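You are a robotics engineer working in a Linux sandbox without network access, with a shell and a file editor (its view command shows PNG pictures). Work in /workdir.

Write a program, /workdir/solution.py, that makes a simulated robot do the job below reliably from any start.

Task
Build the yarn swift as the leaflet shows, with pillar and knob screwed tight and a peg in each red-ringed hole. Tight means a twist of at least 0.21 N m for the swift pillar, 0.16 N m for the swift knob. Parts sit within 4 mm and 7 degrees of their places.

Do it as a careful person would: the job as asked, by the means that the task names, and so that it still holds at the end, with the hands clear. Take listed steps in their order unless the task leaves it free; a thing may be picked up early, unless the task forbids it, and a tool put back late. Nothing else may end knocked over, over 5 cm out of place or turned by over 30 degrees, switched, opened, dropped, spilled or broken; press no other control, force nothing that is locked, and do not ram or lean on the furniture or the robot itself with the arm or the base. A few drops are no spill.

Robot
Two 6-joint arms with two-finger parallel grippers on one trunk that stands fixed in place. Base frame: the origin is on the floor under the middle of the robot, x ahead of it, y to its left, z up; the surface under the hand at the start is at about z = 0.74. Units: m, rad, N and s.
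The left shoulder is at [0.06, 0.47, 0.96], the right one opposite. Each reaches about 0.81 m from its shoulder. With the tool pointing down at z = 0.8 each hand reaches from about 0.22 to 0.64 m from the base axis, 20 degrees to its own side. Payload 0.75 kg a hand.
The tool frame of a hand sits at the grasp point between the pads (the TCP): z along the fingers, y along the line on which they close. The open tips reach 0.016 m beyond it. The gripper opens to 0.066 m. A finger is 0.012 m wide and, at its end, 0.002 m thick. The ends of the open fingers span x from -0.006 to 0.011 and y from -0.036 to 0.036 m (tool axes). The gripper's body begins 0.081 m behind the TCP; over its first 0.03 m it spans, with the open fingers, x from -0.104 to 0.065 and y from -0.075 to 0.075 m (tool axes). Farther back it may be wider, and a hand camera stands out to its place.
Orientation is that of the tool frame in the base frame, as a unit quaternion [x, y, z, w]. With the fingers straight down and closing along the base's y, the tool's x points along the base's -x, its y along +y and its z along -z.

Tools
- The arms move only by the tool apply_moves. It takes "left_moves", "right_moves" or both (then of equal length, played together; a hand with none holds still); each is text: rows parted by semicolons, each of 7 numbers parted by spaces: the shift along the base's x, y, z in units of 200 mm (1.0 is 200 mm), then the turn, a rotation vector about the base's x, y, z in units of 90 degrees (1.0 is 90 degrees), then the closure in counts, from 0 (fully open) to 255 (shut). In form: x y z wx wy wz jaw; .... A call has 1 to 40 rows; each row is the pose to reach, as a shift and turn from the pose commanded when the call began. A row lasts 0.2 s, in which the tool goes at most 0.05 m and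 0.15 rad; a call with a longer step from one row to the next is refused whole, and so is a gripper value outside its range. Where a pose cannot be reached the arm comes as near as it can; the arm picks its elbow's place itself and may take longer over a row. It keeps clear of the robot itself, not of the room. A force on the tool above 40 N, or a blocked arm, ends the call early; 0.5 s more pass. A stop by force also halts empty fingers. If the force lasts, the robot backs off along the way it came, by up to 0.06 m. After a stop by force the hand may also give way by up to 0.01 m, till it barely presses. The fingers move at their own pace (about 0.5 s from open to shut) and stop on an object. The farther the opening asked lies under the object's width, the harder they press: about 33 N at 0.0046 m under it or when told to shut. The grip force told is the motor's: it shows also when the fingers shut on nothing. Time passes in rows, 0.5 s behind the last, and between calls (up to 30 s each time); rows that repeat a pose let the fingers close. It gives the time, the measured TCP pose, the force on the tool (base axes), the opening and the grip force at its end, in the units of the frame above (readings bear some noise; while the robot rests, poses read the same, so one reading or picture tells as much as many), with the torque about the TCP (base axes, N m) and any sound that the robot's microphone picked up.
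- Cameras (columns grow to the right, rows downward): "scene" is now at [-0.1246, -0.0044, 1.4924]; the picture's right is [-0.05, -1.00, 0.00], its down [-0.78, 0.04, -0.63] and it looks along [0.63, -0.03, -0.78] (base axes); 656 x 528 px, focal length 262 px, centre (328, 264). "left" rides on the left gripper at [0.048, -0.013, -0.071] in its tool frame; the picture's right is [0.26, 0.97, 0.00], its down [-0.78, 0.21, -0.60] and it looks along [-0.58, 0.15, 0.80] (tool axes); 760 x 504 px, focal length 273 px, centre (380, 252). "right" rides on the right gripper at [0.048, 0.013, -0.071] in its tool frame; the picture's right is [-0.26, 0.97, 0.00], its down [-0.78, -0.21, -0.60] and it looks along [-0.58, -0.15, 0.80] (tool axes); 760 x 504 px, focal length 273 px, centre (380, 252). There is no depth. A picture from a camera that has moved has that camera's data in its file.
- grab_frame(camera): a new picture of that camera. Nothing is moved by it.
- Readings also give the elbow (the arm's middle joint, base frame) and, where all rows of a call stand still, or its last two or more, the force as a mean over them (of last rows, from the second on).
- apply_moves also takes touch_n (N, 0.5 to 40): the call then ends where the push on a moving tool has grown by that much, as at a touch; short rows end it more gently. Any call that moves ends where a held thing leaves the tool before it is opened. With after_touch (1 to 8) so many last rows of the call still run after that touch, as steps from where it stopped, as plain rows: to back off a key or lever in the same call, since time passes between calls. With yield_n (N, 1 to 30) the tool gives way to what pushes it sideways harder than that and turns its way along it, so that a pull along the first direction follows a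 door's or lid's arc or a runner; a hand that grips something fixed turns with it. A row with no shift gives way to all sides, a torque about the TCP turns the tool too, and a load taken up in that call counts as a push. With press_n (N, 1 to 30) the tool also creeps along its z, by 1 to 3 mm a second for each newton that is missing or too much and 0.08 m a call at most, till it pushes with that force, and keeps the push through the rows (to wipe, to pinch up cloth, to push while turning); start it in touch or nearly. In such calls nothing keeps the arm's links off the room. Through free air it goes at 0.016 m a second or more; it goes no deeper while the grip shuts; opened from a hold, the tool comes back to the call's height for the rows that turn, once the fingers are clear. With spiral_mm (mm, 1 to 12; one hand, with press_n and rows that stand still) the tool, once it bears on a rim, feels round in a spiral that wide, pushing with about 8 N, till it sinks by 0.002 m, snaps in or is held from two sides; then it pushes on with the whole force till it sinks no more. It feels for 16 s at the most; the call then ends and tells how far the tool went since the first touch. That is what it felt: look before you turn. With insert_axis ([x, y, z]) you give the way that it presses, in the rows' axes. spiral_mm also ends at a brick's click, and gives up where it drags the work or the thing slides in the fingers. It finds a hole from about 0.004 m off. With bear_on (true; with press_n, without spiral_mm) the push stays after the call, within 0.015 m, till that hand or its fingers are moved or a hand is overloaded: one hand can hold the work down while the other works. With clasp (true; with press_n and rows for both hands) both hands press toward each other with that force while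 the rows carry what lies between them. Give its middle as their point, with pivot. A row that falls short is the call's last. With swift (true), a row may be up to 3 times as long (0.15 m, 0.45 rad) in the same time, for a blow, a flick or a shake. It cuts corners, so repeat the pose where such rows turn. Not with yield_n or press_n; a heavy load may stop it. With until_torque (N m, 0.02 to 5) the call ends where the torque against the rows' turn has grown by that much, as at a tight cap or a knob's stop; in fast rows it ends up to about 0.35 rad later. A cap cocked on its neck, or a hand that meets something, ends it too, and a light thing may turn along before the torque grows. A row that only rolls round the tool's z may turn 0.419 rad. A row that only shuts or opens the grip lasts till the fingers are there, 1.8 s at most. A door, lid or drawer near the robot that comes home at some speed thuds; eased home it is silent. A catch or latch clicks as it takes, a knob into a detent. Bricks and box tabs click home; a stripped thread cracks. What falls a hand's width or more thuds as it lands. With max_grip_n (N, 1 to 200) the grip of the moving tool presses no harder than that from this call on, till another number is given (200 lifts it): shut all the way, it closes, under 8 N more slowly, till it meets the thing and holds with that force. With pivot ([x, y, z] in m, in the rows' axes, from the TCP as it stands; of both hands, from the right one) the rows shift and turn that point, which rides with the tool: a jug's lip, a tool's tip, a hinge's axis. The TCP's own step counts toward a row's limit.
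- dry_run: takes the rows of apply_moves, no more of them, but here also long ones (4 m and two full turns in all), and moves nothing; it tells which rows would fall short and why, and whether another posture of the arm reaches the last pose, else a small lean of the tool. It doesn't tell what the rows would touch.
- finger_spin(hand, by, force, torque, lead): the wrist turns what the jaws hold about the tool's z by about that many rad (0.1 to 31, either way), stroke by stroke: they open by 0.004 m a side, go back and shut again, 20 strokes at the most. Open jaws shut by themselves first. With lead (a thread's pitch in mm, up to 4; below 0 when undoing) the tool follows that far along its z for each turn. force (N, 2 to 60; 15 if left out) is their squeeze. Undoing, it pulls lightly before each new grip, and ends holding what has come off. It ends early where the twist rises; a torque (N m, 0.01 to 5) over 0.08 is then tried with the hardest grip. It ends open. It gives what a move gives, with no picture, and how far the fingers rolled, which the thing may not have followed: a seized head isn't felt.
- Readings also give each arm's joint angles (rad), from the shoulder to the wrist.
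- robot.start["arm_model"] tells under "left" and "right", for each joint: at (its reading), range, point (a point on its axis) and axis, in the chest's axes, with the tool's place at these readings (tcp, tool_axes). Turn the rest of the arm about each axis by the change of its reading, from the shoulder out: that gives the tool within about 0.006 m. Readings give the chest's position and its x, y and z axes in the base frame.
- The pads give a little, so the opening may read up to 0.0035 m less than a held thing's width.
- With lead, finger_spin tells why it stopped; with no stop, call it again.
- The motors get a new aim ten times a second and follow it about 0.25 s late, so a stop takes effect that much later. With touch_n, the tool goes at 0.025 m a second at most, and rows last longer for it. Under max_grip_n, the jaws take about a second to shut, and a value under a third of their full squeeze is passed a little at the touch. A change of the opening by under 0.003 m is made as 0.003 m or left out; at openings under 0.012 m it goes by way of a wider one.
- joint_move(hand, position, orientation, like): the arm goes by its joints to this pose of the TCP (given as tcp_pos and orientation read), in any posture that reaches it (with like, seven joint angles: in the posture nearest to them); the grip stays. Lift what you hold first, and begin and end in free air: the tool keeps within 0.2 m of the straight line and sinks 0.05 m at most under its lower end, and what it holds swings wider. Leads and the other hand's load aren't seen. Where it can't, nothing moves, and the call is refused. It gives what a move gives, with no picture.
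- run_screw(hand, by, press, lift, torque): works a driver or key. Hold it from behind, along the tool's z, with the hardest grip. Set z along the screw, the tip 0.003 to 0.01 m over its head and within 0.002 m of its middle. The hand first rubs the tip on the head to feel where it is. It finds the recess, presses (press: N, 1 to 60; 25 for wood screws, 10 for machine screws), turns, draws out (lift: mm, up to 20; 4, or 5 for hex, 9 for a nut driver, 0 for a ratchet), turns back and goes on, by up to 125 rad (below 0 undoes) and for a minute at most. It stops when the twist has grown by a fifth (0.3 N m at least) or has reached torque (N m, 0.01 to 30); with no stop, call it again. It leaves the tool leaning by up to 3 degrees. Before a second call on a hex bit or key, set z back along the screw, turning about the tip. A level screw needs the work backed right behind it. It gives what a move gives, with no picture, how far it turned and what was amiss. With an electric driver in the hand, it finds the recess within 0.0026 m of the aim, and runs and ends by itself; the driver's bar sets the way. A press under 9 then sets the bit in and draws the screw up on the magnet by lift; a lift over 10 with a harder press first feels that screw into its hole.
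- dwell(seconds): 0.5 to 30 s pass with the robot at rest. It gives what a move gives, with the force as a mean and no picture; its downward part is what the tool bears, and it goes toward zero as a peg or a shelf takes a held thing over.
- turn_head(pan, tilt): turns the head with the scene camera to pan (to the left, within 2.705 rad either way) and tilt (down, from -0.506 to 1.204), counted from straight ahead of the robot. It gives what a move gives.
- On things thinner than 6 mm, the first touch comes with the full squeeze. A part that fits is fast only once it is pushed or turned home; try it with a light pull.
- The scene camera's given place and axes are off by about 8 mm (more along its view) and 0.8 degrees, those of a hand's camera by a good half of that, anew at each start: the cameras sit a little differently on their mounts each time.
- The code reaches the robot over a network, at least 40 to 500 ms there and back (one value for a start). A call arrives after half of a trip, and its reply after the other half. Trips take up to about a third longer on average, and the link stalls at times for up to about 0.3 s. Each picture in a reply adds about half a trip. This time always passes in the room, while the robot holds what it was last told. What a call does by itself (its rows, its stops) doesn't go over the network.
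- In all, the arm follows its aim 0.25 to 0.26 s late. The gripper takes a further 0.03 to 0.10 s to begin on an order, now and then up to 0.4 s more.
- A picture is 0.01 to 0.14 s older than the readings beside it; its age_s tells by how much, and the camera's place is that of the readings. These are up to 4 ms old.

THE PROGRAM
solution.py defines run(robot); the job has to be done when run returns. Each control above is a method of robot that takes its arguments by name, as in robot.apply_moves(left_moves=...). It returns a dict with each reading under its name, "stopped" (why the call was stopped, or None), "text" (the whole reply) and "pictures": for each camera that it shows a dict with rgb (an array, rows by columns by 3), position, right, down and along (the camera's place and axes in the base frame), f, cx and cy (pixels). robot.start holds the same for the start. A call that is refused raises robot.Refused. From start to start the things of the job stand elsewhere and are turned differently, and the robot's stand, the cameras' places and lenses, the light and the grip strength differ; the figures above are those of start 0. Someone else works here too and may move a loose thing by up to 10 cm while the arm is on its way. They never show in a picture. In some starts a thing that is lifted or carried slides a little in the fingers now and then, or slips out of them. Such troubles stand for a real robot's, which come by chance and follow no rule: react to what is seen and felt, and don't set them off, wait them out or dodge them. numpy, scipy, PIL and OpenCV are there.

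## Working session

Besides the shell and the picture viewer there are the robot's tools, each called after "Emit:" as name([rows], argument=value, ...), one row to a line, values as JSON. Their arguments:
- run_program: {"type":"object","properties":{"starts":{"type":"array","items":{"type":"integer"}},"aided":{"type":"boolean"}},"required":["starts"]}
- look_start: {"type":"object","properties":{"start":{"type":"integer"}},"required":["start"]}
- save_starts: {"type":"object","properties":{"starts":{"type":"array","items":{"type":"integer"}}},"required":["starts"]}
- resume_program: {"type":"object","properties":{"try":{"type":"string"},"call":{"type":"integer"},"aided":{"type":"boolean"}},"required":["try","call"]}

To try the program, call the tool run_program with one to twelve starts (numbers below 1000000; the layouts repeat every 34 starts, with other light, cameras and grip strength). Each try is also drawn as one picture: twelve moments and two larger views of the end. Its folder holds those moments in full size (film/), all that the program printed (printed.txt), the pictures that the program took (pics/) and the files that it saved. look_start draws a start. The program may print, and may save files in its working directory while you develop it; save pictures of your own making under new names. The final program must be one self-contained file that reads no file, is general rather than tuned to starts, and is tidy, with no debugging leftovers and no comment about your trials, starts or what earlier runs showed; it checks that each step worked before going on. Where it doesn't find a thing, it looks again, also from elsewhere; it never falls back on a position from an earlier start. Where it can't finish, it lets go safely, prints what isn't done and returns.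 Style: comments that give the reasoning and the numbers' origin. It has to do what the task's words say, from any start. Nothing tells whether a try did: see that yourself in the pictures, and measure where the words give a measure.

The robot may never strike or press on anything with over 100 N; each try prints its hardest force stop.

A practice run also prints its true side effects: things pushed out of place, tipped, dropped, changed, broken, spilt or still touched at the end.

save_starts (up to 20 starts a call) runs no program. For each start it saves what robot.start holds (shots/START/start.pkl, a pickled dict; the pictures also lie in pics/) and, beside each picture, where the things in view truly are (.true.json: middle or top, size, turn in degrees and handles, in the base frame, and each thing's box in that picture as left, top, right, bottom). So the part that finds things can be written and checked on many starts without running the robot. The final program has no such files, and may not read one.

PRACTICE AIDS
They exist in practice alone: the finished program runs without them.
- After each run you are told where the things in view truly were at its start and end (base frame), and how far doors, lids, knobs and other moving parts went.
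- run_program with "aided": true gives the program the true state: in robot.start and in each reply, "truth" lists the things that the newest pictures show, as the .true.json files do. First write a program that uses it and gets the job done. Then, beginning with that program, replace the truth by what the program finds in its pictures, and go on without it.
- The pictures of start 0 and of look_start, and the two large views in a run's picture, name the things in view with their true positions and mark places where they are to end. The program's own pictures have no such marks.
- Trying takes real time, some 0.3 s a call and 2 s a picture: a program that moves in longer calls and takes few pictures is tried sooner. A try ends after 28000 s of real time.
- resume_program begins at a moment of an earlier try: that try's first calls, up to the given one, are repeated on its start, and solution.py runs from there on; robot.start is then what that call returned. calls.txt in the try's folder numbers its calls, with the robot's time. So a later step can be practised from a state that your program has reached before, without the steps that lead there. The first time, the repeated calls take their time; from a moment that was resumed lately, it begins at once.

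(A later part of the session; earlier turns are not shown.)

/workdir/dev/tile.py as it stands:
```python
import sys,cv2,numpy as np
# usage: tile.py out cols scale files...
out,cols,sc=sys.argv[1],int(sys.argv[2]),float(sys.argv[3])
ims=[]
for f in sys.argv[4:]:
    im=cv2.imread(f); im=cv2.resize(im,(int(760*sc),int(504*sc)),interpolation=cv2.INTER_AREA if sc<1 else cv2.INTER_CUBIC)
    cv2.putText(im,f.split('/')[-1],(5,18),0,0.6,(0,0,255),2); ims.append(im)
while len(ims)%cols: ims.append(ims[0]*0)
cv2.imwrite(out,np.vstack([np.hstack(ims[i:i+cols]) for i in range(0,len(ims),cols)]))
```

Emit:
run_program(starts=[111,125,90,78,79,80,81,83,84,85,87,92])

```text
start 111: the program ran to its end; ended at 928 s after 645 calls; force stops 0; side effects: none; picture: runs/040_start111/film.png
truly, at the start (base frame, m): studded swift foot middle [0.445, 0.078, 0.757], turned -168.0 degrees; cross foot middle [0.567, -0.429, 0.751], turned 4.0 degrees; bearing ring middle [0.308, 0.256, 0.744], turned -18.0 degrees; swift arm middle [0.431, -0.089, 0.749], turned -14.0 degrees; swift arm middle [0.441, -0.3, 0.749], turned 18.0 degrees; yarn peg middle [0.616, 0.309, 0.793], turned -84.0 degrees; yarn peg middle [0.621, 0.26, 0.793], turned -84.0 degrees; yarn peg middle [0.626, 0.21, 0.793], turned -84.0 degrees; yarn peg middle [0.631, 0.16, 0.793], turned -84.0 degrees; swift pillar middle [0.444, 0.191, 0.756], turned -137.0 degrees; swift knob middle [0.517, 0.335, 0.752], turned 165.0 degrees; peg block middle [0.623, 0.235, 0.75], turned -84.0 degrees
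truly, at the end (base frame, m): studded swift foot middle [0.379, 0.046, 0.757], turned 24.0 degrees; cross foot middle [0.379, 0.046, 0.751], turned -65.0 degrees; swift arm middle [0.379, 0.047, 0.83], turned 69.0 degrees; swift arm middle [0.379, 0.047, 0.83], turned 160.0 degrees; yarn peg middle [0.337, -0.06, 0.872], turned -67.0 degrees; yarn peg middle [0.42, 0.153, 0.872], turned -35.0 degrees; yarn peg middle [0.272, 0.086, 0.872], turned -95.0 degrees; yarn peg middle [0.486, 0.007, 0.872], turned -166.0 degrees; swift pillar middle [0.379, 0.046, 0.807], turned 30.0 degrees; swift knob middle [0.379, 0.046, 0.852], turned 137.0 degrees
Done: the feet crossed.
Done: the pillar screwed tight.
Done: the ring put on.
Done: the lower arm put on.
Done: the upper arm put on.
Done: the knob screwed tight.
Done: the arms set to their angle.
Done: the pegs put in.
Done: the arms' angle checked.
The yarn swift is built.

start 125: the program ran to its end; ended at 952 s after 654 calls; force stops 0; side effects: none; picture: runs/040_start125/film.png
truly, at the start (base frame, m): 
truly, at the end (base frame, m): studded swift foot middle [0.382, -0.08, 0.757], turned -109.0 degrees; cross foot middle [0.382, -0.079, 0.751], turned -19.0 degrees; bearing ring middle [0.382, -0.08, 0.816], turned 76.0 degrees; swift arm middle [0.383, -0.08, 0.83], turned -65.0 degrees; swift arm middle [0.383, -0.079, 0.83], turned 25.0 degrees; yarn peg middle [0.486, -0.03, 0.872], turned -47.0 degrees; yarn peg middle [0.334, 0.024, 0.872], turned 174.0 degrees; yarn peg middle [0.28, -0.129, 0.872], turned 110.0 degrees; yarn peg middle [0.431, -0.183, 0.872], turned 132.0 degrees; swift pillar middle [0.382, -0.08, 0.807], turned 166.0 degrees; swift knob middle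 [0.382, -0.08, 0.852], turned 121.0 degrees; peg block middle [0.525, 0.303, 0.75], turned -115.0 degrees
Done: the feet crossed.
Done: the pillar screwed tight.
Trouble: the left camera does not show the bearing ring where it should be.
Done: the ring put on.
Done: the lower arm put on.
Done: the upper arm put on.
Done: the knob screwed tight.
Done: the arms set to their angle.
Done: the pegs put in.
Done: the arms' angle checked.
The yarn swift is built.

start 90: the program ran to its end; ended at 1109 s after 674 calls; force stops 0; side effects: none; picture: runs/040_start90/film.png
truly, at the start (base frame, m): 
truly, at the end (base frame, m): studded swift foot middle [0.431, -0.101, 0.757], turned 164.0 degrees; cross foot middle [0.431, -0.1, 0.751], turned 74.0 degrees; swift arm middle [0.431, -0.1, 0.83], turned -152.0 degrees; swift arm middle [0.431, -0.101, 0.83], turned 118.0 degrees; yarn peg middle [0.532, -0.048, 0.872], turned -44.0 degrees; yarn peg middle [0.378, 0.0, 0.872], turned -121.0 degrees; yarn peg middle [0.484, -0.202, 0.872], turned -119.0 degrees; yarn peg middle [0.33, -0.153, 0.872], turned -149.0 degrees; swift pillar middle [0.431, -0.101, 0.807], turned -43.0 degrees; swift knob middle [0.431, -0.101, 0.852], turned -63.0 degrees
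Done: the feet crossed.
Done: the pillar screwed tight.
Done: the ring put on.
Done: the lower arm put on.
Trouble: the right camera does not show the upper arm where it should be.
Done: the upper arm put on.
Done: the knob screwed tight.
Done: the arms set to their angle.
Done: the pegs put in.
Done: the arms' angle checked.
The yarn swift is built.

start 78: the program ran to its end; ended at 1021 s after 628 calls; force stops 0; side effects: none; picture: runs/040_start78/film.png
truly, at the start (base frame, m): studded swift foot middle [0.414, -0.065, 0.757], turned 57.0 degrees; cross foot middle [0.416, -0.505, 0.751], turned 24.0 degrees; bearing ring middle [0.313, 0.322, 0.744], turned 19.0 degrees; swift arm middle [0.363, -0.237, 0.749], turned -1.0 degrees; swift arm middle [0.49, -0.345, 0.749], turned -1.0 degrees; yarn peg middle [0.4, 0.361, 0.793], turned -75.0 degrees; yarn peg middle [0.413, 0.313, 0.793], turned -75.0 degrees; yarn peg middle [0.426, 0.264, 0.793], turned -75.0 degrees; yarn peg middle [0.439, 0.216, 0.793], turned -75.0 degrees; swift pillar middle [0.525, 0.255, 0.756], turned -82.0 degrees; swift knob middle [0.383, 0.131, 0.752], turned 93.0 degrees; peg block middle [0.419, 0.289, 0.75], turned -75.0 degrees
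truly, at the end (base frame, m): studded swift foot middle [0.394, -0.087, 0.757], turned 50.0 degrees; cross foot middle [0.394, -0.087, 0.751], turned -40.0 degrees; swift arm middle [0.394, -0.087, 0.83], turned 96.0 degrees; swift arm middle [0.394, -0.087, 0.83], turned 6.0 degrees; yarn peg middle [0.508, -0.075, 0.872], turned -25.0 degrees; yarn peg middle [0.382, 0.027, 0.872], turned 113.0 degrees; yarn peg middle [0.406, -0.2, 0.872], turned -143.0 degrees; yarn peg middle [0.281, -0.099, 0.872], turned 107.0 degrees; swift pillar middle [0.394, -0.087, 0.807], turned 41.0 degrees; swift knob middle [0.394, -0.087, 0.852], turned 118.0 degrees; peg block middle [0.419, 0.289, 0.75], turned -75.0 degrees
Trouble: the right camera does not show the cross foot where it should be.
Done: the feet crossed.
Done: the pillar screwed tight.
Done: the ring put on.
Done: the lower arm put on.
Done: the upper arm put on.
Done: the knob screwed tight.
Done: the arms set to their angle.
Done: the pegs put in.
Done: the arms' angle checked.
The yarn swift is built.

start 79: the program ran to its end; ended at 931 s after 638 calls; force stops 0; side effects: none; picture: runs/040_start79/film.png
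truly, at the start (base frame, m): 
truly, at the end (base frame, m): studded swift foot middle [0.383, -0.132, 0.757], turned 154.0 degrees; cross foot middle [0.384, -0.132, 0.751], turned 64.0 degrees; swift arm middle [0.383, -0.133, 0.83], turned -160.0 degrees; swift arm middle [0.383, -0.133, 0.83], turned 110.0 degrees; yarn peg middle [0.344, -0.026, 0.872], turned -86.0 degrees; yarn peg middle [0.276, -0.172, 0.872], turned 138.0 degrees; yarn peg middle [0.49, -0.094, 0.872], turned -159.0 degrees; yarn peg middle [0.423, -0.24, 0.872], turned 19.0 degrees; swift pillar middle [0.383, -0.132, 0.807], turned 114.0 degrees; swift knob middle [0.383, -0.132, 0.852], turned -65.0 degrees
Trouble: the right arm did not get there: stopped in row 8 (right hand): the held thing left the tool; the commanded pose is now the measured one.
Done: the feet crossed.
Done: the pillar screwed tight.
Done: the ring put on.
Done: the lower arm put on.
Done: the upper arm put on.
Done: the knob screwed tight.
Done: the arms set to their angle.
Done: the pegs put in.
Done: the arms' angle checked.
The yarn swift is built.

start 80: the program ran to its end; ended at 1036 s after 624 calls; force stops 0; side effects: none; picture: runs/040_start80/film.png
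truly, at the start (base frame, m): 
truly, at the end (base frame, m): studded swift foot middle [0.37, -0.093, 0.757], turned -36.0 degrees; cross foot middle [0.371, -0.093, 0.751], turned 54.0 degrees; swift arm middle [0.371, -0.092, 0.83], turned -171.0 degrees; swift arm middle [0.37, -0.092, 0.83], turned 99.0 degrees; yarn peg middle [0.389, -0.205, 0.872], turned -23.0 degrees; yarn peg middle [0.258, -0.111, 0.872], turned -67.0 degrees; yarn peg middle [0.352, 0.02, 0.872], turned 116.0 degrees; yarn peg middle [0.483, -0.074, 0.872], turned 134.0 degrees; swift pillar middle [0.37, -0.093, 0.807], turned 161.0 degrees; swift knob middle [0.37, -0.093, 0.852], turned -13.0 degrees; peg block middle [0.384, 0.304, 0.75], turned -98.0 degrees
Done: the feet crossed.
Done: the pillar screwed tight.
Done: the ring put on.
Done: the lower arm put on.
Done: the upper arm put on.
Done: the knob screwed tight.
Done: the arms set to their angle.
Done: the pegs put in.
Done: the arms' angle checked.
The yarn swift is built.

start 81: the program ran to its end; ended at 1098 s after 634 calls; force stops 0; side effects: none; picture: runs/040_start81/film.png
truly, at the start (base frame, m): 
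truly, at the end (base frame, m): studded swift foot middle [0.371, -0.081, 0.757], turned -20.0 degrees; cross foot middle [0.371, -0.081, 0.751], turned 70.0 degrees; swift arm middle [0.371, -0.081, 0.83], turned 24.0 degrees; swift arm middle [0.371, -0.081, 0.83], turned 114.0 degrees; yarn peg middle [0.325, 0.024, 0.872], turned -125.0 degrees; yarn peg middle [0.267, -0.127, 0.872], turned 99.0 degrees; yarn peg middle [0.476, -0.035, 0.872], turned 143.0 degrees; yarn peg middle [0.417, -0.185, 0.872], turned 174.0 degrees; swift pillar middle [0.371, -0.081, 0.807], turned -72.0 degrees; swift knob middle [0.371, -0.081, 0.852], turned -139.0 degrees
Done: the feet crossed.
Done: the pillar screwed tight.
Done: the ring put on.
Done: the lower arm put on.
Done: the upper arm put on.
Done: the knob screwed tight.
Done: the arms set to their angle.
Done: the pegs put in.
Done: the arms' angle checked.
The yarn swift is built.

start 83: the program ran to its end; ended at 1429 s after 938 calls; force stops 0; side effects: none; picture: runs/040_start83/film.png
truly, at the start (base frame, m): studded swift foot middle [0.45, -0.11, 0.757], turned 175.0 degrees; cross foot middle [0.523, -0.361, 0.751], turned 5.0 degrees; bearing ring middle [0.534, 0.002, 0.744], turned -114.0 degrees; swift arm middle [0.466, -0.21, 0.749], turned 8.0 degrees; swift arm middle [0.447, -0.286, 0.749], turned 2.0 degrees; yarn peg middle [0.521, 0.486, 0.793], turned -123.0 degrees; yarn peg middle [0.494, 0.444, 0.793], turned -123.0 degrees; yarn peg middle [0.467, 0.402, 0.793], turned -123.0 degrees; yarn peg middle [0.439, 0.36, 0.793], turned -123.0 degrees; swift pillar middle [0.455, 0.03, 0.756], turned 122.0 degrees; swift knob middle [0.273, 0.419, 0.752], turned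 135.0 degrees; peg block middle [0.48, 0.423, 0.75], turned -123.0 degrees
truly, at the end (base frame, m): studded swift foot middle [0.406, -0.068, 0.757], turned -129.0 degrees; cross foot middle [0.406, -0.067, 0.751], turned -39.0 degrees; bearing ring middle [0.457, -0.007, 0.778], turned -145.0 degrees; swift arm middle [0.466, -0.21, 0.749], turned 8.0 degrees; swift arm middle [0.447, -0.286, 0.749], turned 2.0 degrees; yarn peg middle [0.521, 0.486, 0.793], turned -123.0 degrees; yarn peg middle [0.494, 0.444, 0.793], turned -123.0 degrees; yarn peg middle [0.467, 0.402, 0.793], turned -123.0 degrees; yarn peg middle [0.439, 0.36, 0.793], turned -123.0 degrees; swift pillar middle [0.406, -0.068, 0.807], turned 29.0 degrees; swift knob middle [0.273, 0.419, 0.752], turned 135.0 degrees; peg block middle [0.48, 0.423, 0.75], turned -123.0 degrees
Done: the feet crossed.
Done: the pillar screwed tight.
Trouble: the left camera does not show the bearing ring where it should be.
Trouble: the right camera does not show the bearing ring where it should be.
Trouble: the right camera does not show the bearing ring where it should be.
Trouble: the right camera does not show the bearing ring where it should be.
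Trouble: the right camera does not show the bearing ring where it should be.
Trouble: the right camera does not show the bearing ring where it should be.
Trouble: the right camera does not show the bearing ring where it should be.
Trouble: the right camera does not show the bearing ring where it should be.
Not done: the ring put on, the lower arm put on, the upper arm put on, the knob screwed tight, the arms set to their angle, the pegs put in, the arms' angle checked.

start 84: the program ran to its end; ended at 1068 s after 678 calls; force stops 0; side effects: none; picture: runs/040_start84/film.png
truly, at the start (base frame, m): studded swift foot middle [0.62, -0.122, 0.757], turned -60.0 degrees; cross foot middle [0.612, -0.485, 0.751], turned 0.0 degrees; bearing ring middle [0.482, 0.251, 0.744], turned 10.0 degrees; swift arm middle [0.526, -0.305, 0.749], turned 0.0 degrees; swift arm middle [0.589, -0.384, 0.749], turned 8.0 degrees; yarn peg middle [0.621, 0.362, 0.793], turned -87.0 degrees; yarn peg middle [0.624, 0.312, 0.793], turned -87.0 degrees; yarn peg middle [0.627, 0.262, 0.793], turned -87.0 degrees; yarn peg middle [0.629, 0.212, 0.793], turned -87.0 degrees; swift pillar middle [0.406, 0.35, 0.756], turned 119.0 degrees; swift knob middle [0.43, -0.105, 0.752], turned 129.0 degrees
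truly, at the end (base frame, m): studded swift foot middle [0.448, -0.092, 0.757], turned -104.0 degrees; cross foot middle [0.448, -0.092, 0.751], turned -14.0 degrees; swift arm middle [0.448, -0.091, 0.83], turned -61.0 degrees; swift arm middle [0.448, -0.091, 0.83], turned 30.0 degrees; yarn peg middle [0.547, -0.035, 0.872], turned -42.0 degrees; yarn peg middle [0.503, -0.191, 0.872], turned -102.0 degrees; yarn peg middle [0.392, 0.008, 0.872], turned -117.0 degrees; yarn peg middle [0.349, -0.148, 0.872], turned 175.0 degrees; swift pillar middle [0.448, -0.092, 0.807], turned 143.0 degrees; swift knob middle [0.448, -0.092, 0.852], turned 123.0 degrees
Trouble: the right camera does not show the knob where it should be.
Done: the feet crossed.
Done: the pillar screwed tight.
Done: the ring put on.
Done: the lower arm put on.
Done: the upper arm put on.
Done: the knob screwed tight.
Done: the arms set to their angle.
Done: the pegs put in.
Done: the arms' angle checked.
The yarn swift is built.

start 85: the program ran to its end; ended at 961 s after 680 calls; force stops 0; side effects: none; picture: runs/040_start85/film.png
truly, at the start (base frame, m): 
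truly, at the end (base frame, m): studded swift foot middle [0.441, -0.202, 0.757], turned -88.0 degrees; cross foot middle [0.441, -0.202, 0.751], turned 2.0 degrees; swift arm middle [0.441, -0.202, 0.83], turned 136.0 degrees; swift arm middle [0.441, -0.202, 0.83], turned 46.0 degrees; yarn peg middle [0.52, -0.12, 0.872], turned -10.0 degrees; yarn peg middle [0.524, -0.281, 0.872], turned -84.0 degrees; yarn peg middle [0.359, -0.123, 0.872], turned -58.0 degrees; yarn peg middle [0.362, -0.284, 0.872], turned 32.0 degrees; swift pillar middle [0.441, -0.202, 0.807], turned -54.0 degrees; swift knob middle [0.441, -0.202, 0.852], turned 81.0 degrees
Trouble: the right camera does not show the studded foot where it should be.
Done: the feet crossed.
Done: the pillar screwed tight.
Done: the ring put on.
Done: the lower arm put on.
Done: the upper arm put on.
Done: the knob screwed tight.
Done: the arms set to their angle.
Done: the pegs put in.
Done: the arms' angle checked.
The yarn swift is built.

start 87: the program ran to its end; ended at 1040 s after 679 calls; force stops 0; side effects: none; picture: runs/040_start87/film.png
truly, at the start (base frame, m): studded swift foot middle [0.504, -0.14, 0.757], turned -117.0 degrees; cross foot middle [0.61, -0.5, 0.751], turned 2.0 degrees; bearing ring middle [0.361, 0.051, 0.744], turned 77.0 degrees; swift arm middle [0.662, -0.327, 0.749], turned -13.0 degrees; swift arm middle [0.558, -0.414, 0.749], turned 2.0 degrees; yarn peg middle [0.521, 0.26, 0.793], turned -84.0 degrees; yarn peg middle [0.527, 0.21, 0.793], turned -84.0 degrees; yarn peg middle [0.532, 0.16, 0.793], turned -84.0 degrees; yarn peg middle [0.538, 0.111, 0.793], turned -84.0 degrees; swift pillar middle [0.437, 0.063, 0.756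], turned 61.0 degrees; swift knob middle [0.716, 0.323, 0.752], turned 116.0 degrees
truly, at the end (base frame, m): studded swift foot middle [0.443, -0.104, 0.757], turned -137.0 degrees; cross foot middle [0.443, -0.104, 0.751], turned -47.0 degrees; bearing ring middle [0.442, -0.104, 0.816], turned 48.0 degrees; swift arm middle [0.443, -0.105, 0.83], turned 91.0 degrees; swift arm middle [0.443, -0.104, 0.83], turned -179.0 degrees; yarn peg middle [0.442, 0.009, 0.872], turned -133.0 degrees; yarn peg middle [0.557, -0.101, 0.872], turned 168.0 degrees; yarn peg middle [0.445, -0.218, 0.872], turned -88.0 degrees; yarn peg middle [0.329, -0.107, 0.872], turned -104.0 degrees; swift pillar middle [0.443, -0.104, 0.807], turned 110.0 degrees; swift knob middle [0.443, -0.104, 0.852], turned 71.0 degrees
Trouble: the right camera does not show the studded foot where it should be.
Done: the feet crossed.
Done: the pillar screwed tight.
Done: the ring put on.
Done: the lower arm put on.
Done: the upper arm put on.
Done: the knob screwed tight.
Done: the arms set to their angle.
Done: the pegs put in.
Done: the arms' angle checked.
The yarn swift is built.

start 92: the program ran to its end; ended at 968 s after 668 calls; force stops 0; side effects: none; picture: runs/040_start92/film.png
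truly, at the start (base frame, m): studded swift foot middle [0.488, -0.16, 0.757], turned -77.0 degrees; cross foot middle [0.565, -0.409, 0.751], turned 9.0 degrees; bearing ring middle [0.293, 0.019, 0.744], turned -176.0 degrees; swift arm middle [0.394, -0.101, 0.749], turned -92.0 degrees; swift arm middle [0.551, -0.327, 0.749], turned -5.0 degrees; yarn peg middle [0.365, 0.403, 0.793], turned -63.0 degrees; yarn peg middle [0.388, 0.358, 0.793], turned -63.0 degrees; yarn peg middle [0.411, 0.314, 0.793], turned -63.0 degrees; yarn peg middle [0.434, 0.27, 0.793], turned -63.0 degrees; swift pillar middle [0.324, 0.151, 0.756], turned 141.0 degrees; swift knob middle [0.422, 0.163, 0.752], turned 32.0 degrees; peg block middle [0.4, 0.336, 0.75], turned -63.0 degrees
truly, at the end (base frame, m): studded swift foot middle [0.399, -0.072, 0.757], turned 2.0 degrees; cross foot middle [0.399, -0.072, 0.751], turned 93.0 degrees; swift arm middle [0.4, -0.071, 0.83], turned -133.0 degrees; swift arm middle [0.399, -0.072, 0.83], turned 137.0 degrees; yarn peg middle [0.478, 0.011, 0.872], turned -40.0 degrees; yarn peg middle [0.316, 0.007, 0.872], turned 19.0 degrees; yarn peg middle [0.482, -0.15, 0.872], turned 18.0 degrees; yarn peg middle [0.321, -0.154, 0.872], turned 121.0 degrees; swift pillar middle [0.399, -0.072, 0.807], turned 157.0 degrees; swift knob middle [0.399, -0.072, 0.852], turned -118.0 degrees; peg block middle [0.399, 0.337, 0.75], turned -63.0 degrees
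Done: the feet crossed.
Done: the pillar screwed tight.
Done: the ring put on.
Done: the lower arm put on.
Done: the upper arm put on.
Done: the knob screwed tight.
Done: the arms set to their angle.
Done: the pegs put in.
Done: the arms' angle checked.
The yarn swift is built.
```

```bash
cd /workdir; export OMP_NUM_THREADS=1; diff -r src src_040 && echo same; (python3 dev/relog.py 040_start83 > /tmp/r83.txt 2>&1 &  python3 dev/relog.py 040_start125 > /tmp/r125.txt 2>&1; wait); tail -3 /tmp/r83.txt; cat dev/lg.sh; ls runs/040_start83; cat dev/relog.py
```

```text
same
Trouble: the right camera does not show the bearing ring where it should be.
Trouble: the right camera does not show the bearing ring where it should be.
Not done: the ring put on, the lower arm put on, the upper arm put on, the knob screwed tight, the arms set to their angle, the pegs put in, the arms' angle checked.
#!/bin/bash
# brief log: lg.sh run [from-line-pattern]
grep -v "^   look" /workdir/runs/$1/log.txt | sed 's/np.float64//g' | cut -c1-${2:-150}
calls.txt
cp237.pkl
cp934.pkl
cp95.pkl
film
film.png
log.txt
ov
pics
printed.txt
rec.pkl
solution.py
st
"""replays a recorded try with its own program, to get log.txt, overlays and states"""
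import sys,os,types,pickle
os.environ['OMP_NUM_THREADS']='1'
run=sys.argv[1]; d='/workdir/runs/'+run; os.chdir(d)
src=open('solution.py').read().split('\nclass Recorder:')[0]
sol=sys.modules['sol']=types.ModuleType('sol'); exec(compile(src,d+'/solution.py','exec'),vars(sol))
sys.path.insert(0,'/workdir/dev')
import ex,hook,numpy as np
class Refused(Exception): pass
class Tape:
    def __init__(s): s.start,s.tape=pickle.load(open('rec.pkl','rb')); s.k=0; s.Refused=Refused
    def __getattr__(s,name):
        if name.startswith('__'): raise AttributeError(name)
        def call(**kw):
            n,k,out=s.tape[s.k]
            if name=='joint_move' and (n!=name or np.abs(np.subtract(k['like'],kw['like'])).max()>.02): raise Refused('refused')
            s.k+=1
            if n!=name: raise SystemError('DIVERGED at %d: %s for %s'%(s.k,name,n))
            return out
        return call
hook.Rec.save=lambda s:hook.flush()
print(run); ex.whole(Tape())
```

View /workdir/runs/040_start83/film.png

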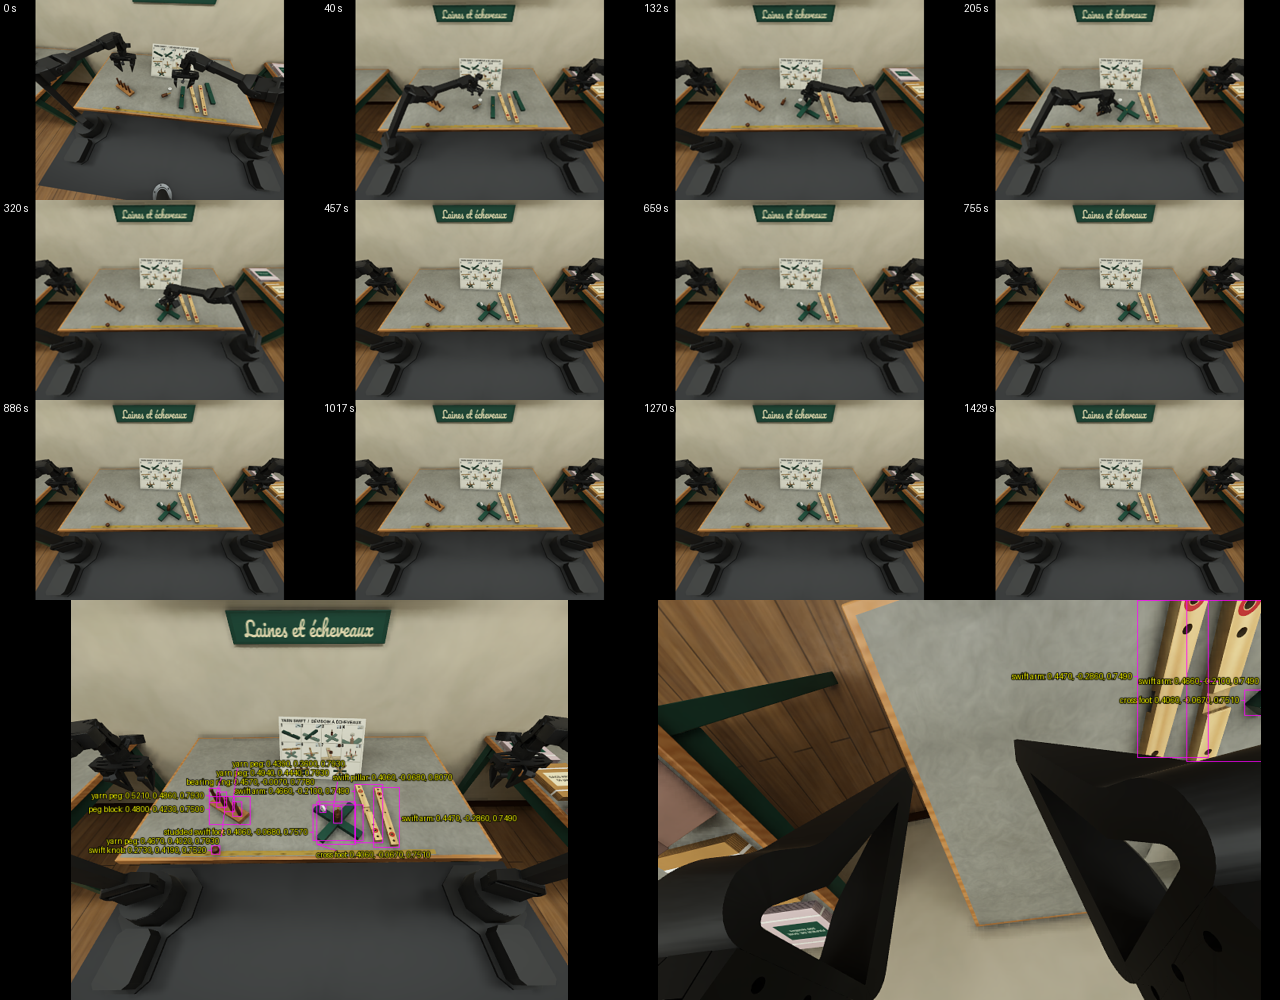

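```bash
cd /workdir; grep -n "" runs/040_start83/log.txt | sed 's/np.float64//g' | cut -c1-170 | grep -n -i -A45 "pillar screwed\|STEP.*ring" | head -120; ls runs/040_start83/ov | wc -l
```

```text
92:92:Done: the pillar screwed tight.
93-93:   look 241 H leaflet 100/98/87 z0.9 d0.1 | foot 94/98/98 z0.6 d0.1 | lower 88/86/84 z0.3 d0.1 | upper 91/86/86 z0.5 d0.2 | block 98/96/98 z0.4 d0.3 | knob 100/93/94 z
94-94:>> clasp #241 t=380 left bearing ring grip(lean 35 at [-6.  0. 19.])
95-95:   look 244 l foot 100/98/99 z0.9 d1.4 | cross 100/98/99 z2.1 d1.0 | lower 98/94/92 z1.1 d0.5 | upper 97/79/95 z0.2 d0.1 | ring 95/90/61 z2.9 d1.2
96-96:   look 246 l foot 98/97/98 z0.4 d0.1 | cross 98/98/99 z1.9 d0.7 | lower 87/71/84 z0.9 d0.3 | **upper 100/46/94 z0.1 d0.0 | ring 97/95/58 z1.5 d0.4
97-97:   shut 30.4 miss [-0.6  1.  -1.4 -0.8  6.   2.5]
98-98:   look 250 l foot 100/95/99 z0.3 d0.2 | cross 98/98/99 z1.3 d0.5 | lower 97/94/89 z1.1 d0.2 | upper 92/81/80 z0.3 d0.0 | ring 79/67/43 z0.5 d0.3
99-99:>> insert #250 t=392 left seat(pillar [407. -61. 812.])
100-100:   look 254 l foot 100/99/100 z0.9 d0.5 | cross 98/96/99 z1.7 d0.7 | lower 95/89/89 z0.5 d0.2 | upper 96/92/80 z0.8 d0.3 | pillar 81/69/97 z1.1 d0.5 | **ring 50/46/32
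101-101:   look 257 l foot 100/92/100 z0.5 d0.8 | cross 100/99/97 z2.0 d2.1 | lower 97/92/89 z1.9 d0.7 | upper 94/88/87 z0.7 d0.2 | pillar 76/77/86 z1.6 d0.7 | ring 62/50/48 
102-102:   lined up #259 [ 0.2  0.  -0.2 -0.3 -3.7 -3.6]
103-103:   sunk #263 32.7 F [-0.3, 0.2, 6.0]
104-104:   sunk #268 1.7 F [-0.4, -0.4, 4.5]
105-105:   sunk #269 -1.2 F [-2.9, 5.5, 4.0]
106-106:   look 270 l **foot 92/94/99 z6.1 d8.5 | foot 95/93/99 z3.3 d8.3 | cross 96/92/93 z1.3 d0.4 | lower 72/68/85 z1.4 d1.5 | upper 87/72/76 z1.6 d0.5 | pillar 79/84/61 z
107-107:   look 274 l cross 100/99/98 z0.5 d0.6 | lower 98/94/92 z0.8 d0.3 | upper 98/95/89 z0.3 d0.1 | pillar 88/87/90 z0.4 d0.1 | **ring 52/25/0 z0.6 d0.2 | **ring 50/27/0 
108-108:Trouble: the left camera does not show the bearing ring where it should be.
109-109:>> free_hands #274 t=446 
110-110:   look 282 H leaflet 100/98/86 z0.9 d0.1 | foot 89/95/92 z0.9 d0.1 | lower 87/86/84 z0.2 d0.0 | upper 91/86/87 z0.4 d0.1 | block 96/93/98 z0.3 d0.1 | knob 100/93/94 
111-111:>> find #282 t=457 bearing ring
112-112:   look 285 r lower 88/89/90 z0.7 d1.4 | upper 100/98/94 z0.5 d0.2 | foot 99/98/94 z1.8 d1.2 | cross 99/99/99 z1.2 d0.7 | pillar 77/70/96 z1.1 d0.2 | **ring 55/55/0 z
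113-113:   look 290 l foot 95/92/94 z1.6 d0.9 | cross 88/82/98 z0.5 d0.2 | lower 94/88/85 z1.0 d0.4 | pillar 80/75/97 z0.7 d0.2 | **ring 34/24/0 z0.6 d0.6 | **ring 45/30/0 z0
114-114:   look 293 H **?ring 46/44/97 z0.5 d7.7
115-115:   look 296 l **?ring 0/1/40 z0.5 d2.4 | foot 87/91/92 z1.4 d0.5 | cross 99/99/99 z1.3 d0.5 | lower 95/92/84 z1.2 d0.5 | pillar 96/93/91 z0.5 d0.2
116-116:   look 300 r **?ring 0/0/37 z0.0 d0.0 | lower 99/95/96 z0.8 d0.9 | foot 93/91/100 z0.9 d0.7 | cross 98/98/100 z0.7 d0.3 | pillar 86/86/94 z1.3 d0.4
117-117:   look 305 l foot 99/98/99 z1.5 d1.0 | cross 96/94/93 z0.6 d0.3 | pillar 83/79/96 z0.7 d0.3
118-118:   look 311 r **?ring 4/1/50 z0.1 d1.1 | lower 97/94/95 z1.0 d1.7 | foot 97/99/100 z1.8 d1.4 | cross 99/99/99 z1.3 d0.6 | pillar 78/71/97 z1.1 d0.3
119-119:   look 314 r upper 100/98/94 z1.8 d1.3 | lower 86/73/91 z0.8 d0.3 | foot 82/86/80 z2.6 d1.2 | cross 100/99/99 z1.2 d0.5 | pillar 88/83/93 z1.3 d0.4
120-120:   look 320 l foot 94/91/100 z0.4 d0.2 | cross 99/99/99 z1.9 d2.0 | lower 96/94/92 z1.9 d0.7 | upper 97/93/87 z0.9 d0.1 | pillar 81/79/80 z1.9 d0.5
121-121:   look 327 r upper 92/91/93 z0.9 d1.1 | lower 95/93/91 z0.7 d0.3 | foot 95/98/95 z0.7 d0.3 | cross 100/98/99 z0.5 d0.2 | pillar 94/85/96 z0.4 d0.1
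122-122:   look 332 l **?ring 0/19/43 z1.3 d5.0 | foot 85/73/98 z1.7 d1.3 | cross 98/98/99 z2.7 d1.0 | lower 95/91/91 z1.2 d0.5 | upper 96/95/89 z1.1 d0.5 | pillar 85/79/97 z
123-123:   look 336 l **?ring 0/38/100 z2.2 d9.7 | lower 98/95/82 z1.4 d2.5
124-124:   look 340 r 
125-125:   look 344 l **?ring 0/31/41 z2.0 d9.0 | block 98/98/99 z0.6 d0.4 | foot 86/81/90 z2.2 d2.0 | cross 84/75/86 z1.0 d0.3 | p4 76/70/97 z3.1 d1.4 | p3 97/50/78 z2.0 d0.
126-126:   look 349 r foot 92/76/99 z1.5 d2.1 | block 99/99/99 z0.7 d1.0 | **p4 90/14/96 z0.1 d0.1
127-127:   look 354 l ?ring 64/58/57 z1.6 d6.2 | block 97/96/99 z1.1 d2.2 | p4 100/98/97 z1.0 d0.4 | p3 100/96/80 z0.7 d0.3
128-128:>> clasp #354 t=566 right bearing ring grip(lean 20 at [-2.  0. 19.])
129-129:   look 358 r lower 98/97/90 z1.3 d1.2 | foot 67/77/70 z2.6 d1.3 | upper 93/86/96 z0.3 d0.1 | cross 96/96/99 z0.8 d0.2 | **ring 6/0/0 z0.5 d0.6 | **ring 9/0/0 z0.7 d4
130-130:Trouble: the right camera does not show the bearing ring where it should be.
131-131:>> free_hands #358 t=572 
132-132:   look 363 H leaflet 100/98/86 z1.0 d0.1 | foot 79/90/93 z0.7 d0.1 | lower 88/87/85 z0.1 d0.0 | upper 92/90/86 z0.4 d0.1 | block 98/96/98 z0.3 d0.1 | knob 100/93/93 
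133-133:>> find #363 t=580 bearing ring
134-134:   look 366 r **ring 0/0/0 z0.6 d1.4 | lower 99/98/94 z0.5 d0.3 | upper 99/97/91 z0.4 d0.2 | foot 83/78/72 z1.0 d0.4 | cross 99/99/99 z0.6 d0.1 | pillar 95/92/93 z1.2
135-135:   look 370 l **?ring 0/37/94 z2.3 d9.5 | foot 88/76/83 z0.9 d0.8 | cross 99/98/99 z0.9 d0.2 | lower 97/91/85 z1.0 d0.3 | upper 94/91/77 z0.9 d0.3 | pillar 86/86/90 z
136-136:   look 372 H **?ring 57/67/97 z0.6 d8.0
137-137:   look 375 l **?ring 0/2/45 z0.4 d1.6 | foot 87/89/92 z1.2 d0.7 | cross 99/99/99 z1.7 d0.6 | lower 96/92/83 z1.3 d0.5 | pillar 89/81/85 z0.4 d0.1
213
```

```bash
cd /workdir; sed -n '100,107p' runs/040_start83/log.txt | sed 's/np.float64//g' | cut -c1-420; ls runs/040_start83/ov | sed -n '1,60p' | tr '\n' ' '; python3 dev/tile.py /tmp/a.png 2 0.85 $(for n in 250 254 257 270 274 285; do ls runs/040_start83/ov/*$n*; done); grep -n -B14 -A8 "Trouble" runs/040_start125/log.txt | sed 's/np.float64//g' | cut -c1-330
```

```text
   look 254 l foot 100/99/100 z0.9 d0.5 | cross 98/96/99 z1.7 d0.7 | lower 95/89/89 z0.5 d0.2 | upper 96/92/80 z0.8 d0.3 | pillar 81/69/97 z1.1 d0.5 | **ring 50/46/32 z2.5 d0.6 | ring 71/65/42 z3.8 d15.6
   look 257 l foot 100/92/100 z0.5 d0.8 | cross 100/99/97 z2.0 d2.1 | lower 97/92/89 z1.9 d0.7 | upper 94/88/87 z0.7 d0.2 | pillar 76/77/86 z1.6 d0.7 | ring 62/50/48 z0.4 d0.2
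   lined up #259 [ 0.2  0.  -0.2 -0.3 -3.7 -3.6]
   sunk #263 32.7 F [-0.3, 0.2, 6.0]
   sunk #268 1.7 F [-0.4, -0.4, 4.5]
   sunk #269 -1.2 F [-2.9, 5.5, 4.0]
   look 270 l **foot 92/94/99 z6.1 d8.5 | foot 95/93/99 z3.3 d8.3 | cross 96/92/93 z1.3 d0.4 | lower 72/68/85 z1.4 d1.5 | upper 87/72/76 z1.6 d0.5 | pillar 79/84/61 z1.2 d0.3 | **ring 17/11/57 z0.4 d0.1 | **ring 47/26/59 z1.7 d8.7
   look 274 l cross 100/99/98 z0.5 d0.6 | lower 98/94/92 z0.8 d0.3 | upper 98/95/89 z0.3 d0.1 | pillar 88/87/90 z0.4 d0.1 | **ring 52/25/0 z0.6 d0.2 | **ring 50/27/0 z0.3 d0.5
005.jpg 008.jpg 011.jpg 014.jpg 017.jpg 021.jpg 024.jpg 027.jpg 031.jpg 034.jpg 036.jpg 040.jpg 042.jpg 047.jpg 052.jpg 054.jpg 058.jpg 060.jpg 065.jpg 068.jpg 070.jpg 075.jpg 078.jpg 080.jpg 091.jpg 095.jpg 097.jpg 100.jpg 102.jpg 107.jpg 109.jpg 114.jpg 118.jpg 120.jpg 124.jpg 127.jpg 129.jpg 135.jpg 139.jpg 148.jpg 161.jpg 174.jpg 189.jpg 217.jpg 237.jpg 241.jpg 244.jpg 246.jpg 250.jpg 254.jpg 257.jpg 270.jpg 274.jpg 282.jpg 285.jpg 290.jpg 293.jpg 296.jpg 300.jpg 305.jpg 75-   look 173 r foot 98/98/99 z2.0 d2.5 | cross 96/96/98 z1.5 d1.0 | **lower 0/0/12 z0.1 d0.2 | pillar 87/84/78 z1.8 d1.0
76-   regrip #178 right h 1.71 w 30.6 idle 5 yaw 76.5
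77-   stroke None 10 11 11 9 10 8 5 9 7
78-   look 193 r foot 98/98/99 z2.0 d2.8 | cross 94/93/98 z1.8 d1.4 | **lower 0/0/9 z0.2 d0.2 | pillar 88/84/81 z1.2 d0.7
79-   regrip #198 right h 0.67 w 30.3 idle 6 yaw 75.8
80-   stroke 0.16 15 8 15 10 6 9 8 9 12 10 21
81-   tighten True 43 41
82-   look 216 r foot 86/92/99 z2.4 d5.1 | cross 98/98/100 z1.1 d0.4 | lower 98/96/85 z1.4 d1.6 | pillar 73/69/92 z1.9 d1.3
83-== checkpoint 216 t=316
84-Done: the pillar screwed tight.
85-   look 220 H leaflet 100/98/89 z0.9 d0.0 | foot 100/98/98 z0.5 d0.1 | lower 95/89/87 z0.5 d0.2 | upper 79/71/84 z0.5 d0.2 | block 91/87/98 z0.1 d0.1 | knob 100/91/99 z0.4 d0.1 | ring 75/73/98 z0.3 d0.1
86->> clasp #220 t=321 left bearing ring grip(lean 20 at [-2.  0. 19.])
87-   look 223 l block 98/98/79 z1.5 d2.1 | p4 91/90/97 z1.3 d0.6 | p3 97/91/94 z2.0 d0.8 | p2 92/73/92 z1.4 d0.4 | **p1 100/49/95 z0.2 d0.1 | ring 92/89/70 z2.2 d1.1
88-   look 225 l block 96/98/79 z1.7 d0.7 | p4 91/88/94 z1.2 d0.5 | p3 97/83/94 z0.6 d0.1 | **p2 89/47/91 z0.2 d0.1 | **ring 0/0/0 z0.0 d0.0 | **ring 2/1/0 z0.3 d1.7
89:Trouble: the left camera does not show the bearing ring where it should be.
90->> free_hands #225 t=328 
91-   look 230 H leaflet 100/98/89 z1.0 d0.0 | foot 100/98/98 z0.5 d0.1 | lower 94/86/87 z0.4 d0.2 | upper 78/71/85 z0.5 d0.2 | block 91/86/98 z0.1 d0.0 | knob 100/91/99 z0.5 d0.1 | **ring 16/14/0 z0.0 d0.0
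92->> find #230 t=337 bearing ring
93-   look 233 l **ring 0/0/0 z0.0 d0.0 | ?ring 94/92/75 z1.2 d1.6 | block 96/99/98 z0.6 d0.6 | p4 100/91/99 z0.7 d0.3 | p3 100/96/98 z0.4 d0.1
94->> clasp #233 t=340 left bearing ring grip(lean 35 at [-6.  0. 19.])
95-   look 236 l ring 85/84/61 z1.2 d1.5
96-   look 238 l ring 79/80/58 z1.2 d0.5
97-   shut 30.3 miss [-0.7  0.3  0.7 -0.7  1.4  2.1]
```

View /tmp/a.png

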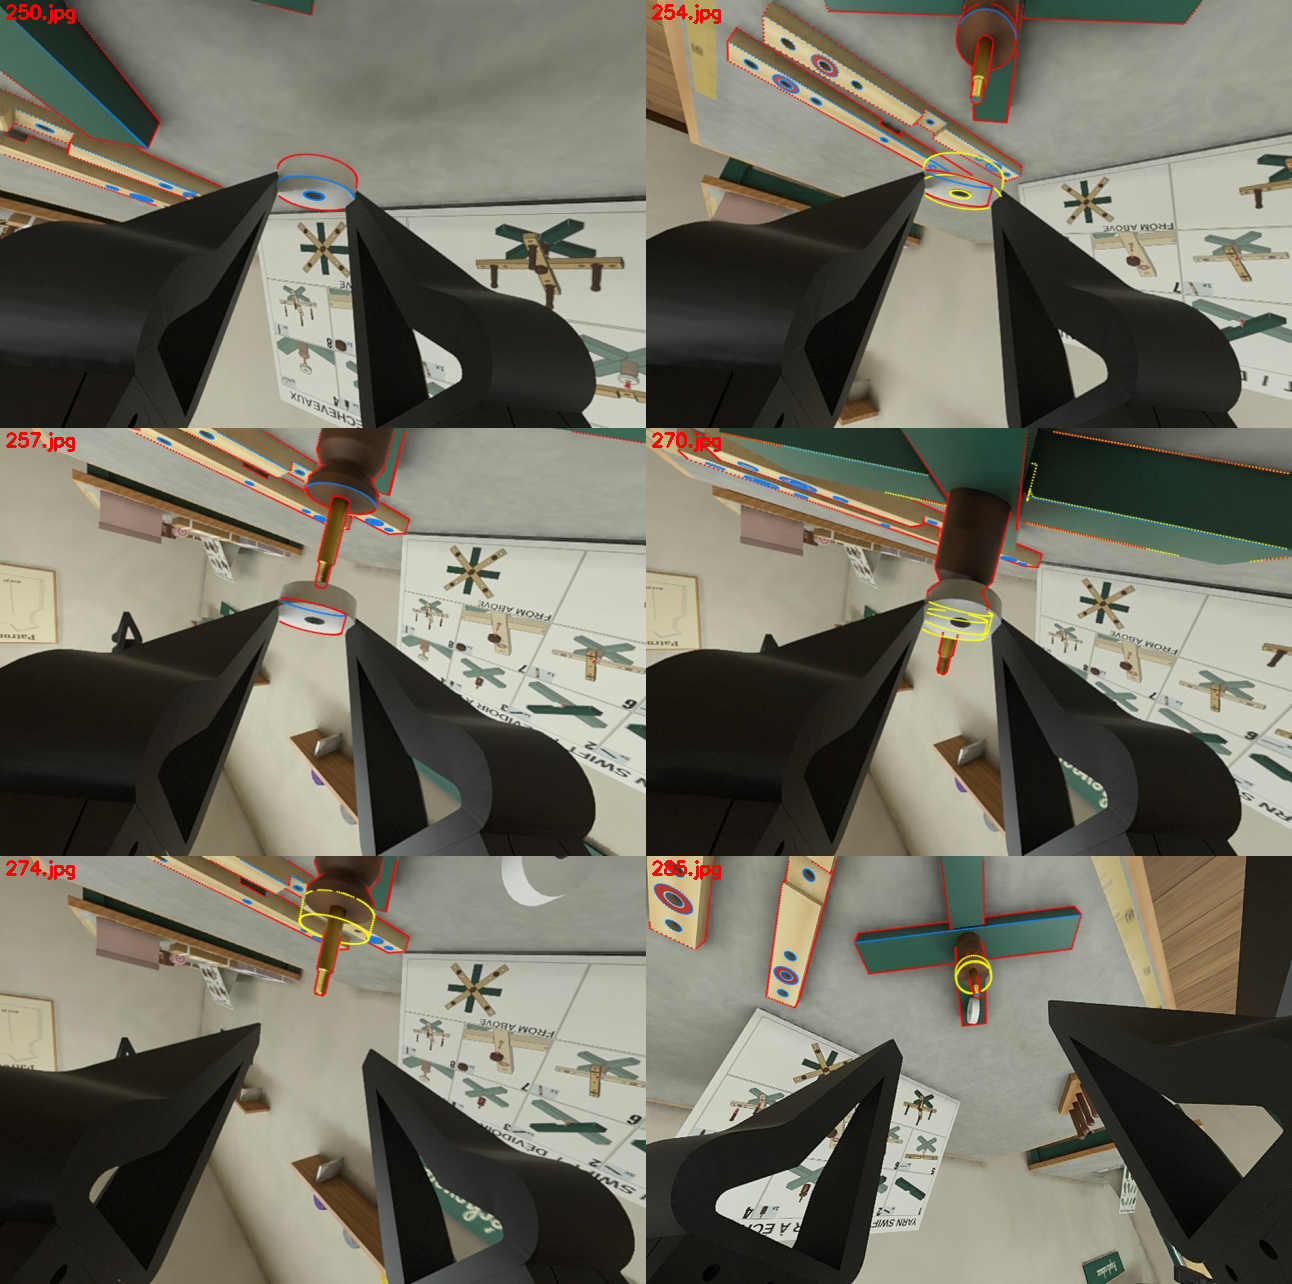

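```bash
cd /workdir; python3 - <<'E'
import glob,re,collections
ev=[];bottom=collections.Counter();held=collections.defaultdict(list)
for f in sorted(glob.glob('runs/03[4-9]*/log.txt')+glob.glob('runs/040*/log.txt')):
    ctx='';prev=''
    for l in open(f):
        if l.startswith('>>'): ctx=l.split()[1]; 
        if l.startswith('   look'):
            items=re.findall(r'(\*\*)?(\??\w+) (\d+)/(\d+)/(\d+) z([\d.]+) d([\d.]+)',l)
            seen={}
            for st,n,s,fx,c,z,d in items:
                if n in seen and seen[n][0] and not st and (float(d)>3): ev.append((f[5:17],l.split()[1],ctx,prev[:10],n,seen[n][2:],(s,fx,c,z,d)))
                seen[n]=(st,n,s,fx,c,z,d)
            if ctx=='insert' and 'ring' in seen and prev.startswith('sunk'):
                pass
            if ctx=='insert' and prev.startswith('sunk') and part in seen: bottom[part[:1] if part[0]=='p' and len(part)==2 else part,not seen[part][0]]+=1
            if ctx=='insert' and prev.startswith('sunk') and part not in seen: bottom[part,None]+=1
        if l.startswith('>> clasp'):
            w=l.split()[5:7]; part={'bearing':'ring','studded':'foot','peg':'p'+w[1]}.get(w[0],w[0])
        prev=l.strip()
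for e in ev:
    if e[4] not in('foot','cross') or e[2]=='clasp': print(*e)
print(sorted(bottom.items(),key=str))
E
```

```text
034_start42/ 266 insert sunk #265  lower ('0', '10', '43', '1.1', '0.2') ('93', '82', '90', '3.5', '11.1')
034_start42/ 270 insert look 266 r lower ('23', '13', '66', '2.4', '0.1') ('96', '88', '93', '2.6', '10.7')
034_start54/ 249 insert tighten Tr pillar ('72', '69', '92', '6.8', '4.1') ('82', '78', '84', '1.5', '5.0')
034_start54/ 308 insert >> insert  lower ('49', '45', '68', '1.5', '0.3') ('97', '89', '82', '0.7', '3.5')
034_start54/ 320 insert sunk #319  lower ('40', '28', '72', '3.5', '0.5') ('98', '97', '90', '0.9', '3.5')
034_start54/ 339 insert >> insert  upper ('46', '17', '81', '1.5', '0.3') ('91', '79', '90', '0.7', '3.2')
034_start54/ 546 clasp >> clasp # p4 ('80', '85', '81', '7.5', '9.3') ('77', '81', '81', '3.8', '9.5')
034_start54/ 557 find >> find #5 p4 ('65', '23', '92', '2.7', '2.0') ('80', '75', '89', '0.8', '4.1')
036_start44/ 327 insert sunk #326  upper ('22', '23', '66', '1.8', '0.4') ('96', '94', '97', '1.3', '6.0')
036_start47/ 73 clasp look 71 r  foot ('82', '25', '99', '6.1', '2.8') ('92', '79', '99', '1.7', '3.5')
036_start50/ 348 insert sunk #347  lower ('30', '21', '81', '2.2', '0.6') ('94', '89', '93', '1.5', '6.4')
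036_start50/ 368 insert sunk #367  lower ('26', '10', '83', '1.8', '0.2') ('91', '84', '90', '1.0', '4.7')
036_start50/ 389 insert sunk #388  lower ('25', '11', '82', '1.6', '0.2') ('90', '76', '88', '1.0', '4.7')
036_start50/ 459 insert sunk #458  upper ('39', '14', '86', '1.3', '0.2') ('91', '84', '94', '0.7', '3.6')
036_start59/ 349 insert sunk #348  lower ('31', '30', '76', '1.5', '0.3') ('95', '92', '96', '1.8', '8.0')
036_start88/ 230 insert tighten Tr pillar ('59', '56', '94', '7.2', '5.5') ('72', '68', '93', '1.7', '6.5')
036_start88/ 273 clasp >> clasp # cross ('94', '98', '98', '6.9', '6.0') ('90', '98', '94', '3.2', '7.1')
037_start104 218 insert tighten Fa pillar ('80', '80', '75', '8.1', '7.1') ('83', '83', '75', '3.4', '7.2')
037_start104 624 insert sunk #623  p1 ('64', '30', '71', '2.2', '0.3') ('93', '84', '76', '0.9', '3.8')
037_start48/ 321 insert sunk #320  upper ('17', '14', '79', '2.1', '0.3') ('95', '83', '91', '1.0', '3.4')
037_start53/ 92 clasp >> clasp # block ('91', '93', '98', '5.6', '13.8') ('92', '94', '98', '4.3', '13.7')
037_start53/ 102 insert >> insert  lower ('90', '83', '91', '6.6', '7.0') ('91', '85', '91', '3.2', '7.0')
037_start53/ 292 insert sunk #291  lower ('0', '5', '47', '0.3', '0.0') ('91', '73', '58', '3.0', '14.5')
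037_start53/ 634 clasp >> clasp # p4 ('98', '98', '95', '5.2', '3.0') ('100', '99', '95', '1.9', '3.9')
037_start71/ 762 insert sunk #761  p4 ('61', '65', '85', '1.1', '0.2') ('73', '83', '85', '0.9', '4.2')
037_start93/ 355 insert sunk #354  upper ('54', '46', '88', '4.9', '0.5') ('91', '88', '95', '0.8', '3.3')
037_start93/ 564 insert >> insert  p4 ('0', '83', '49', '0.6', '0.2') ('68', '68', '73', '1.2', '3.6')
037_start93/ 637 insert >> insert  p2 ('0', '20', '42', '0.3', '0.3') ('81', '78', '85', '2.9', '10.2')
037_start93/ 639 insert look 637 r lower ('0', '15', '46', '2.3', '2.2') ('94', '96', '86', '3.4', '17.1')
038_start55/ 232 insert tighten Tr pillar ('73', '75', '92', '7.2', '5.5') ('83', '79', '90', '1.6', '6.9')
038_start55/ 643 insert sunk #642  p2 ('47', '54', '49', '1.3', '0.2') ('89', '84', '70', '0.7', '3.6')
038_start55/ 647 insert look 643 l p2 ('31', '35', '49', '1.2', '0.3') ('83', '84', '60', '2.0', '9.5')
038_start55/ 705 find look 698 r p1 ('82', '83', '94', '6.4', '17.9') ('84', '82', '94', '4.4', '14.6')
038_start55/ 934 find look 930 H p3 ('97', '92', '97', '6.2', '15.4') ('97', '92', '97', '4.9', '15.6')
038_start57/ 154 find look 149 r upper ('94', '91', '79', '5.3', '5.2') ('95', '92', '79', '2.5', '5.5')
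038_start57/ 170 find look 165 r lower ('92', '86', '88', '7.0', '5.5') ('93', '91', '88', '2.8', '6.0')
038_start66/ 33 find >> find #3 block ('89', '86', '99', '5.3', '7.5') ('88', '85', '99', '3.0', '7.4')
039_start91/ 349 insert sunk #348  upper ('46', '37', '58', '2.0', '0.3') ('80', '55', '88', '1.9', '8.9')
039_start91/ 525 put_down >> put_dow upper ('25', '15', '59', '0.5', '0.1') ('70', '50', '86', '1.8', '8.3')
039_start91/ 621 insert sunk #620  upper ('42', '34', '63', '2.2', '0.2') ('77', '56', '90', '1.7', '7.8')
039_start91/ 635 insert look 631 l lower ('94', '92', '93', '7.1', '2.9') ('92', '92', '93', '4.2', '3.1')
039_start91/ 710 insert look 706 l upper ('29', '4', '71', '2.1', '0.2') ('85', '74', '91', '2.5', '11.7')
040_start83/ 254 insert >> insert  ring ('50', '46', '32', '2.5', '0.6') ('71', '65', '42', '3.8', '15.6')
[(('cross', True), 30), (('knob', True), 24), (('lower', True), 34), (('p', False), 5), (('p', True), 91), (('pillar', True), 29), (('ring', False), 1), (('ring', True), 29), (('upper', False), 5), (('upper', True), 31)]
```

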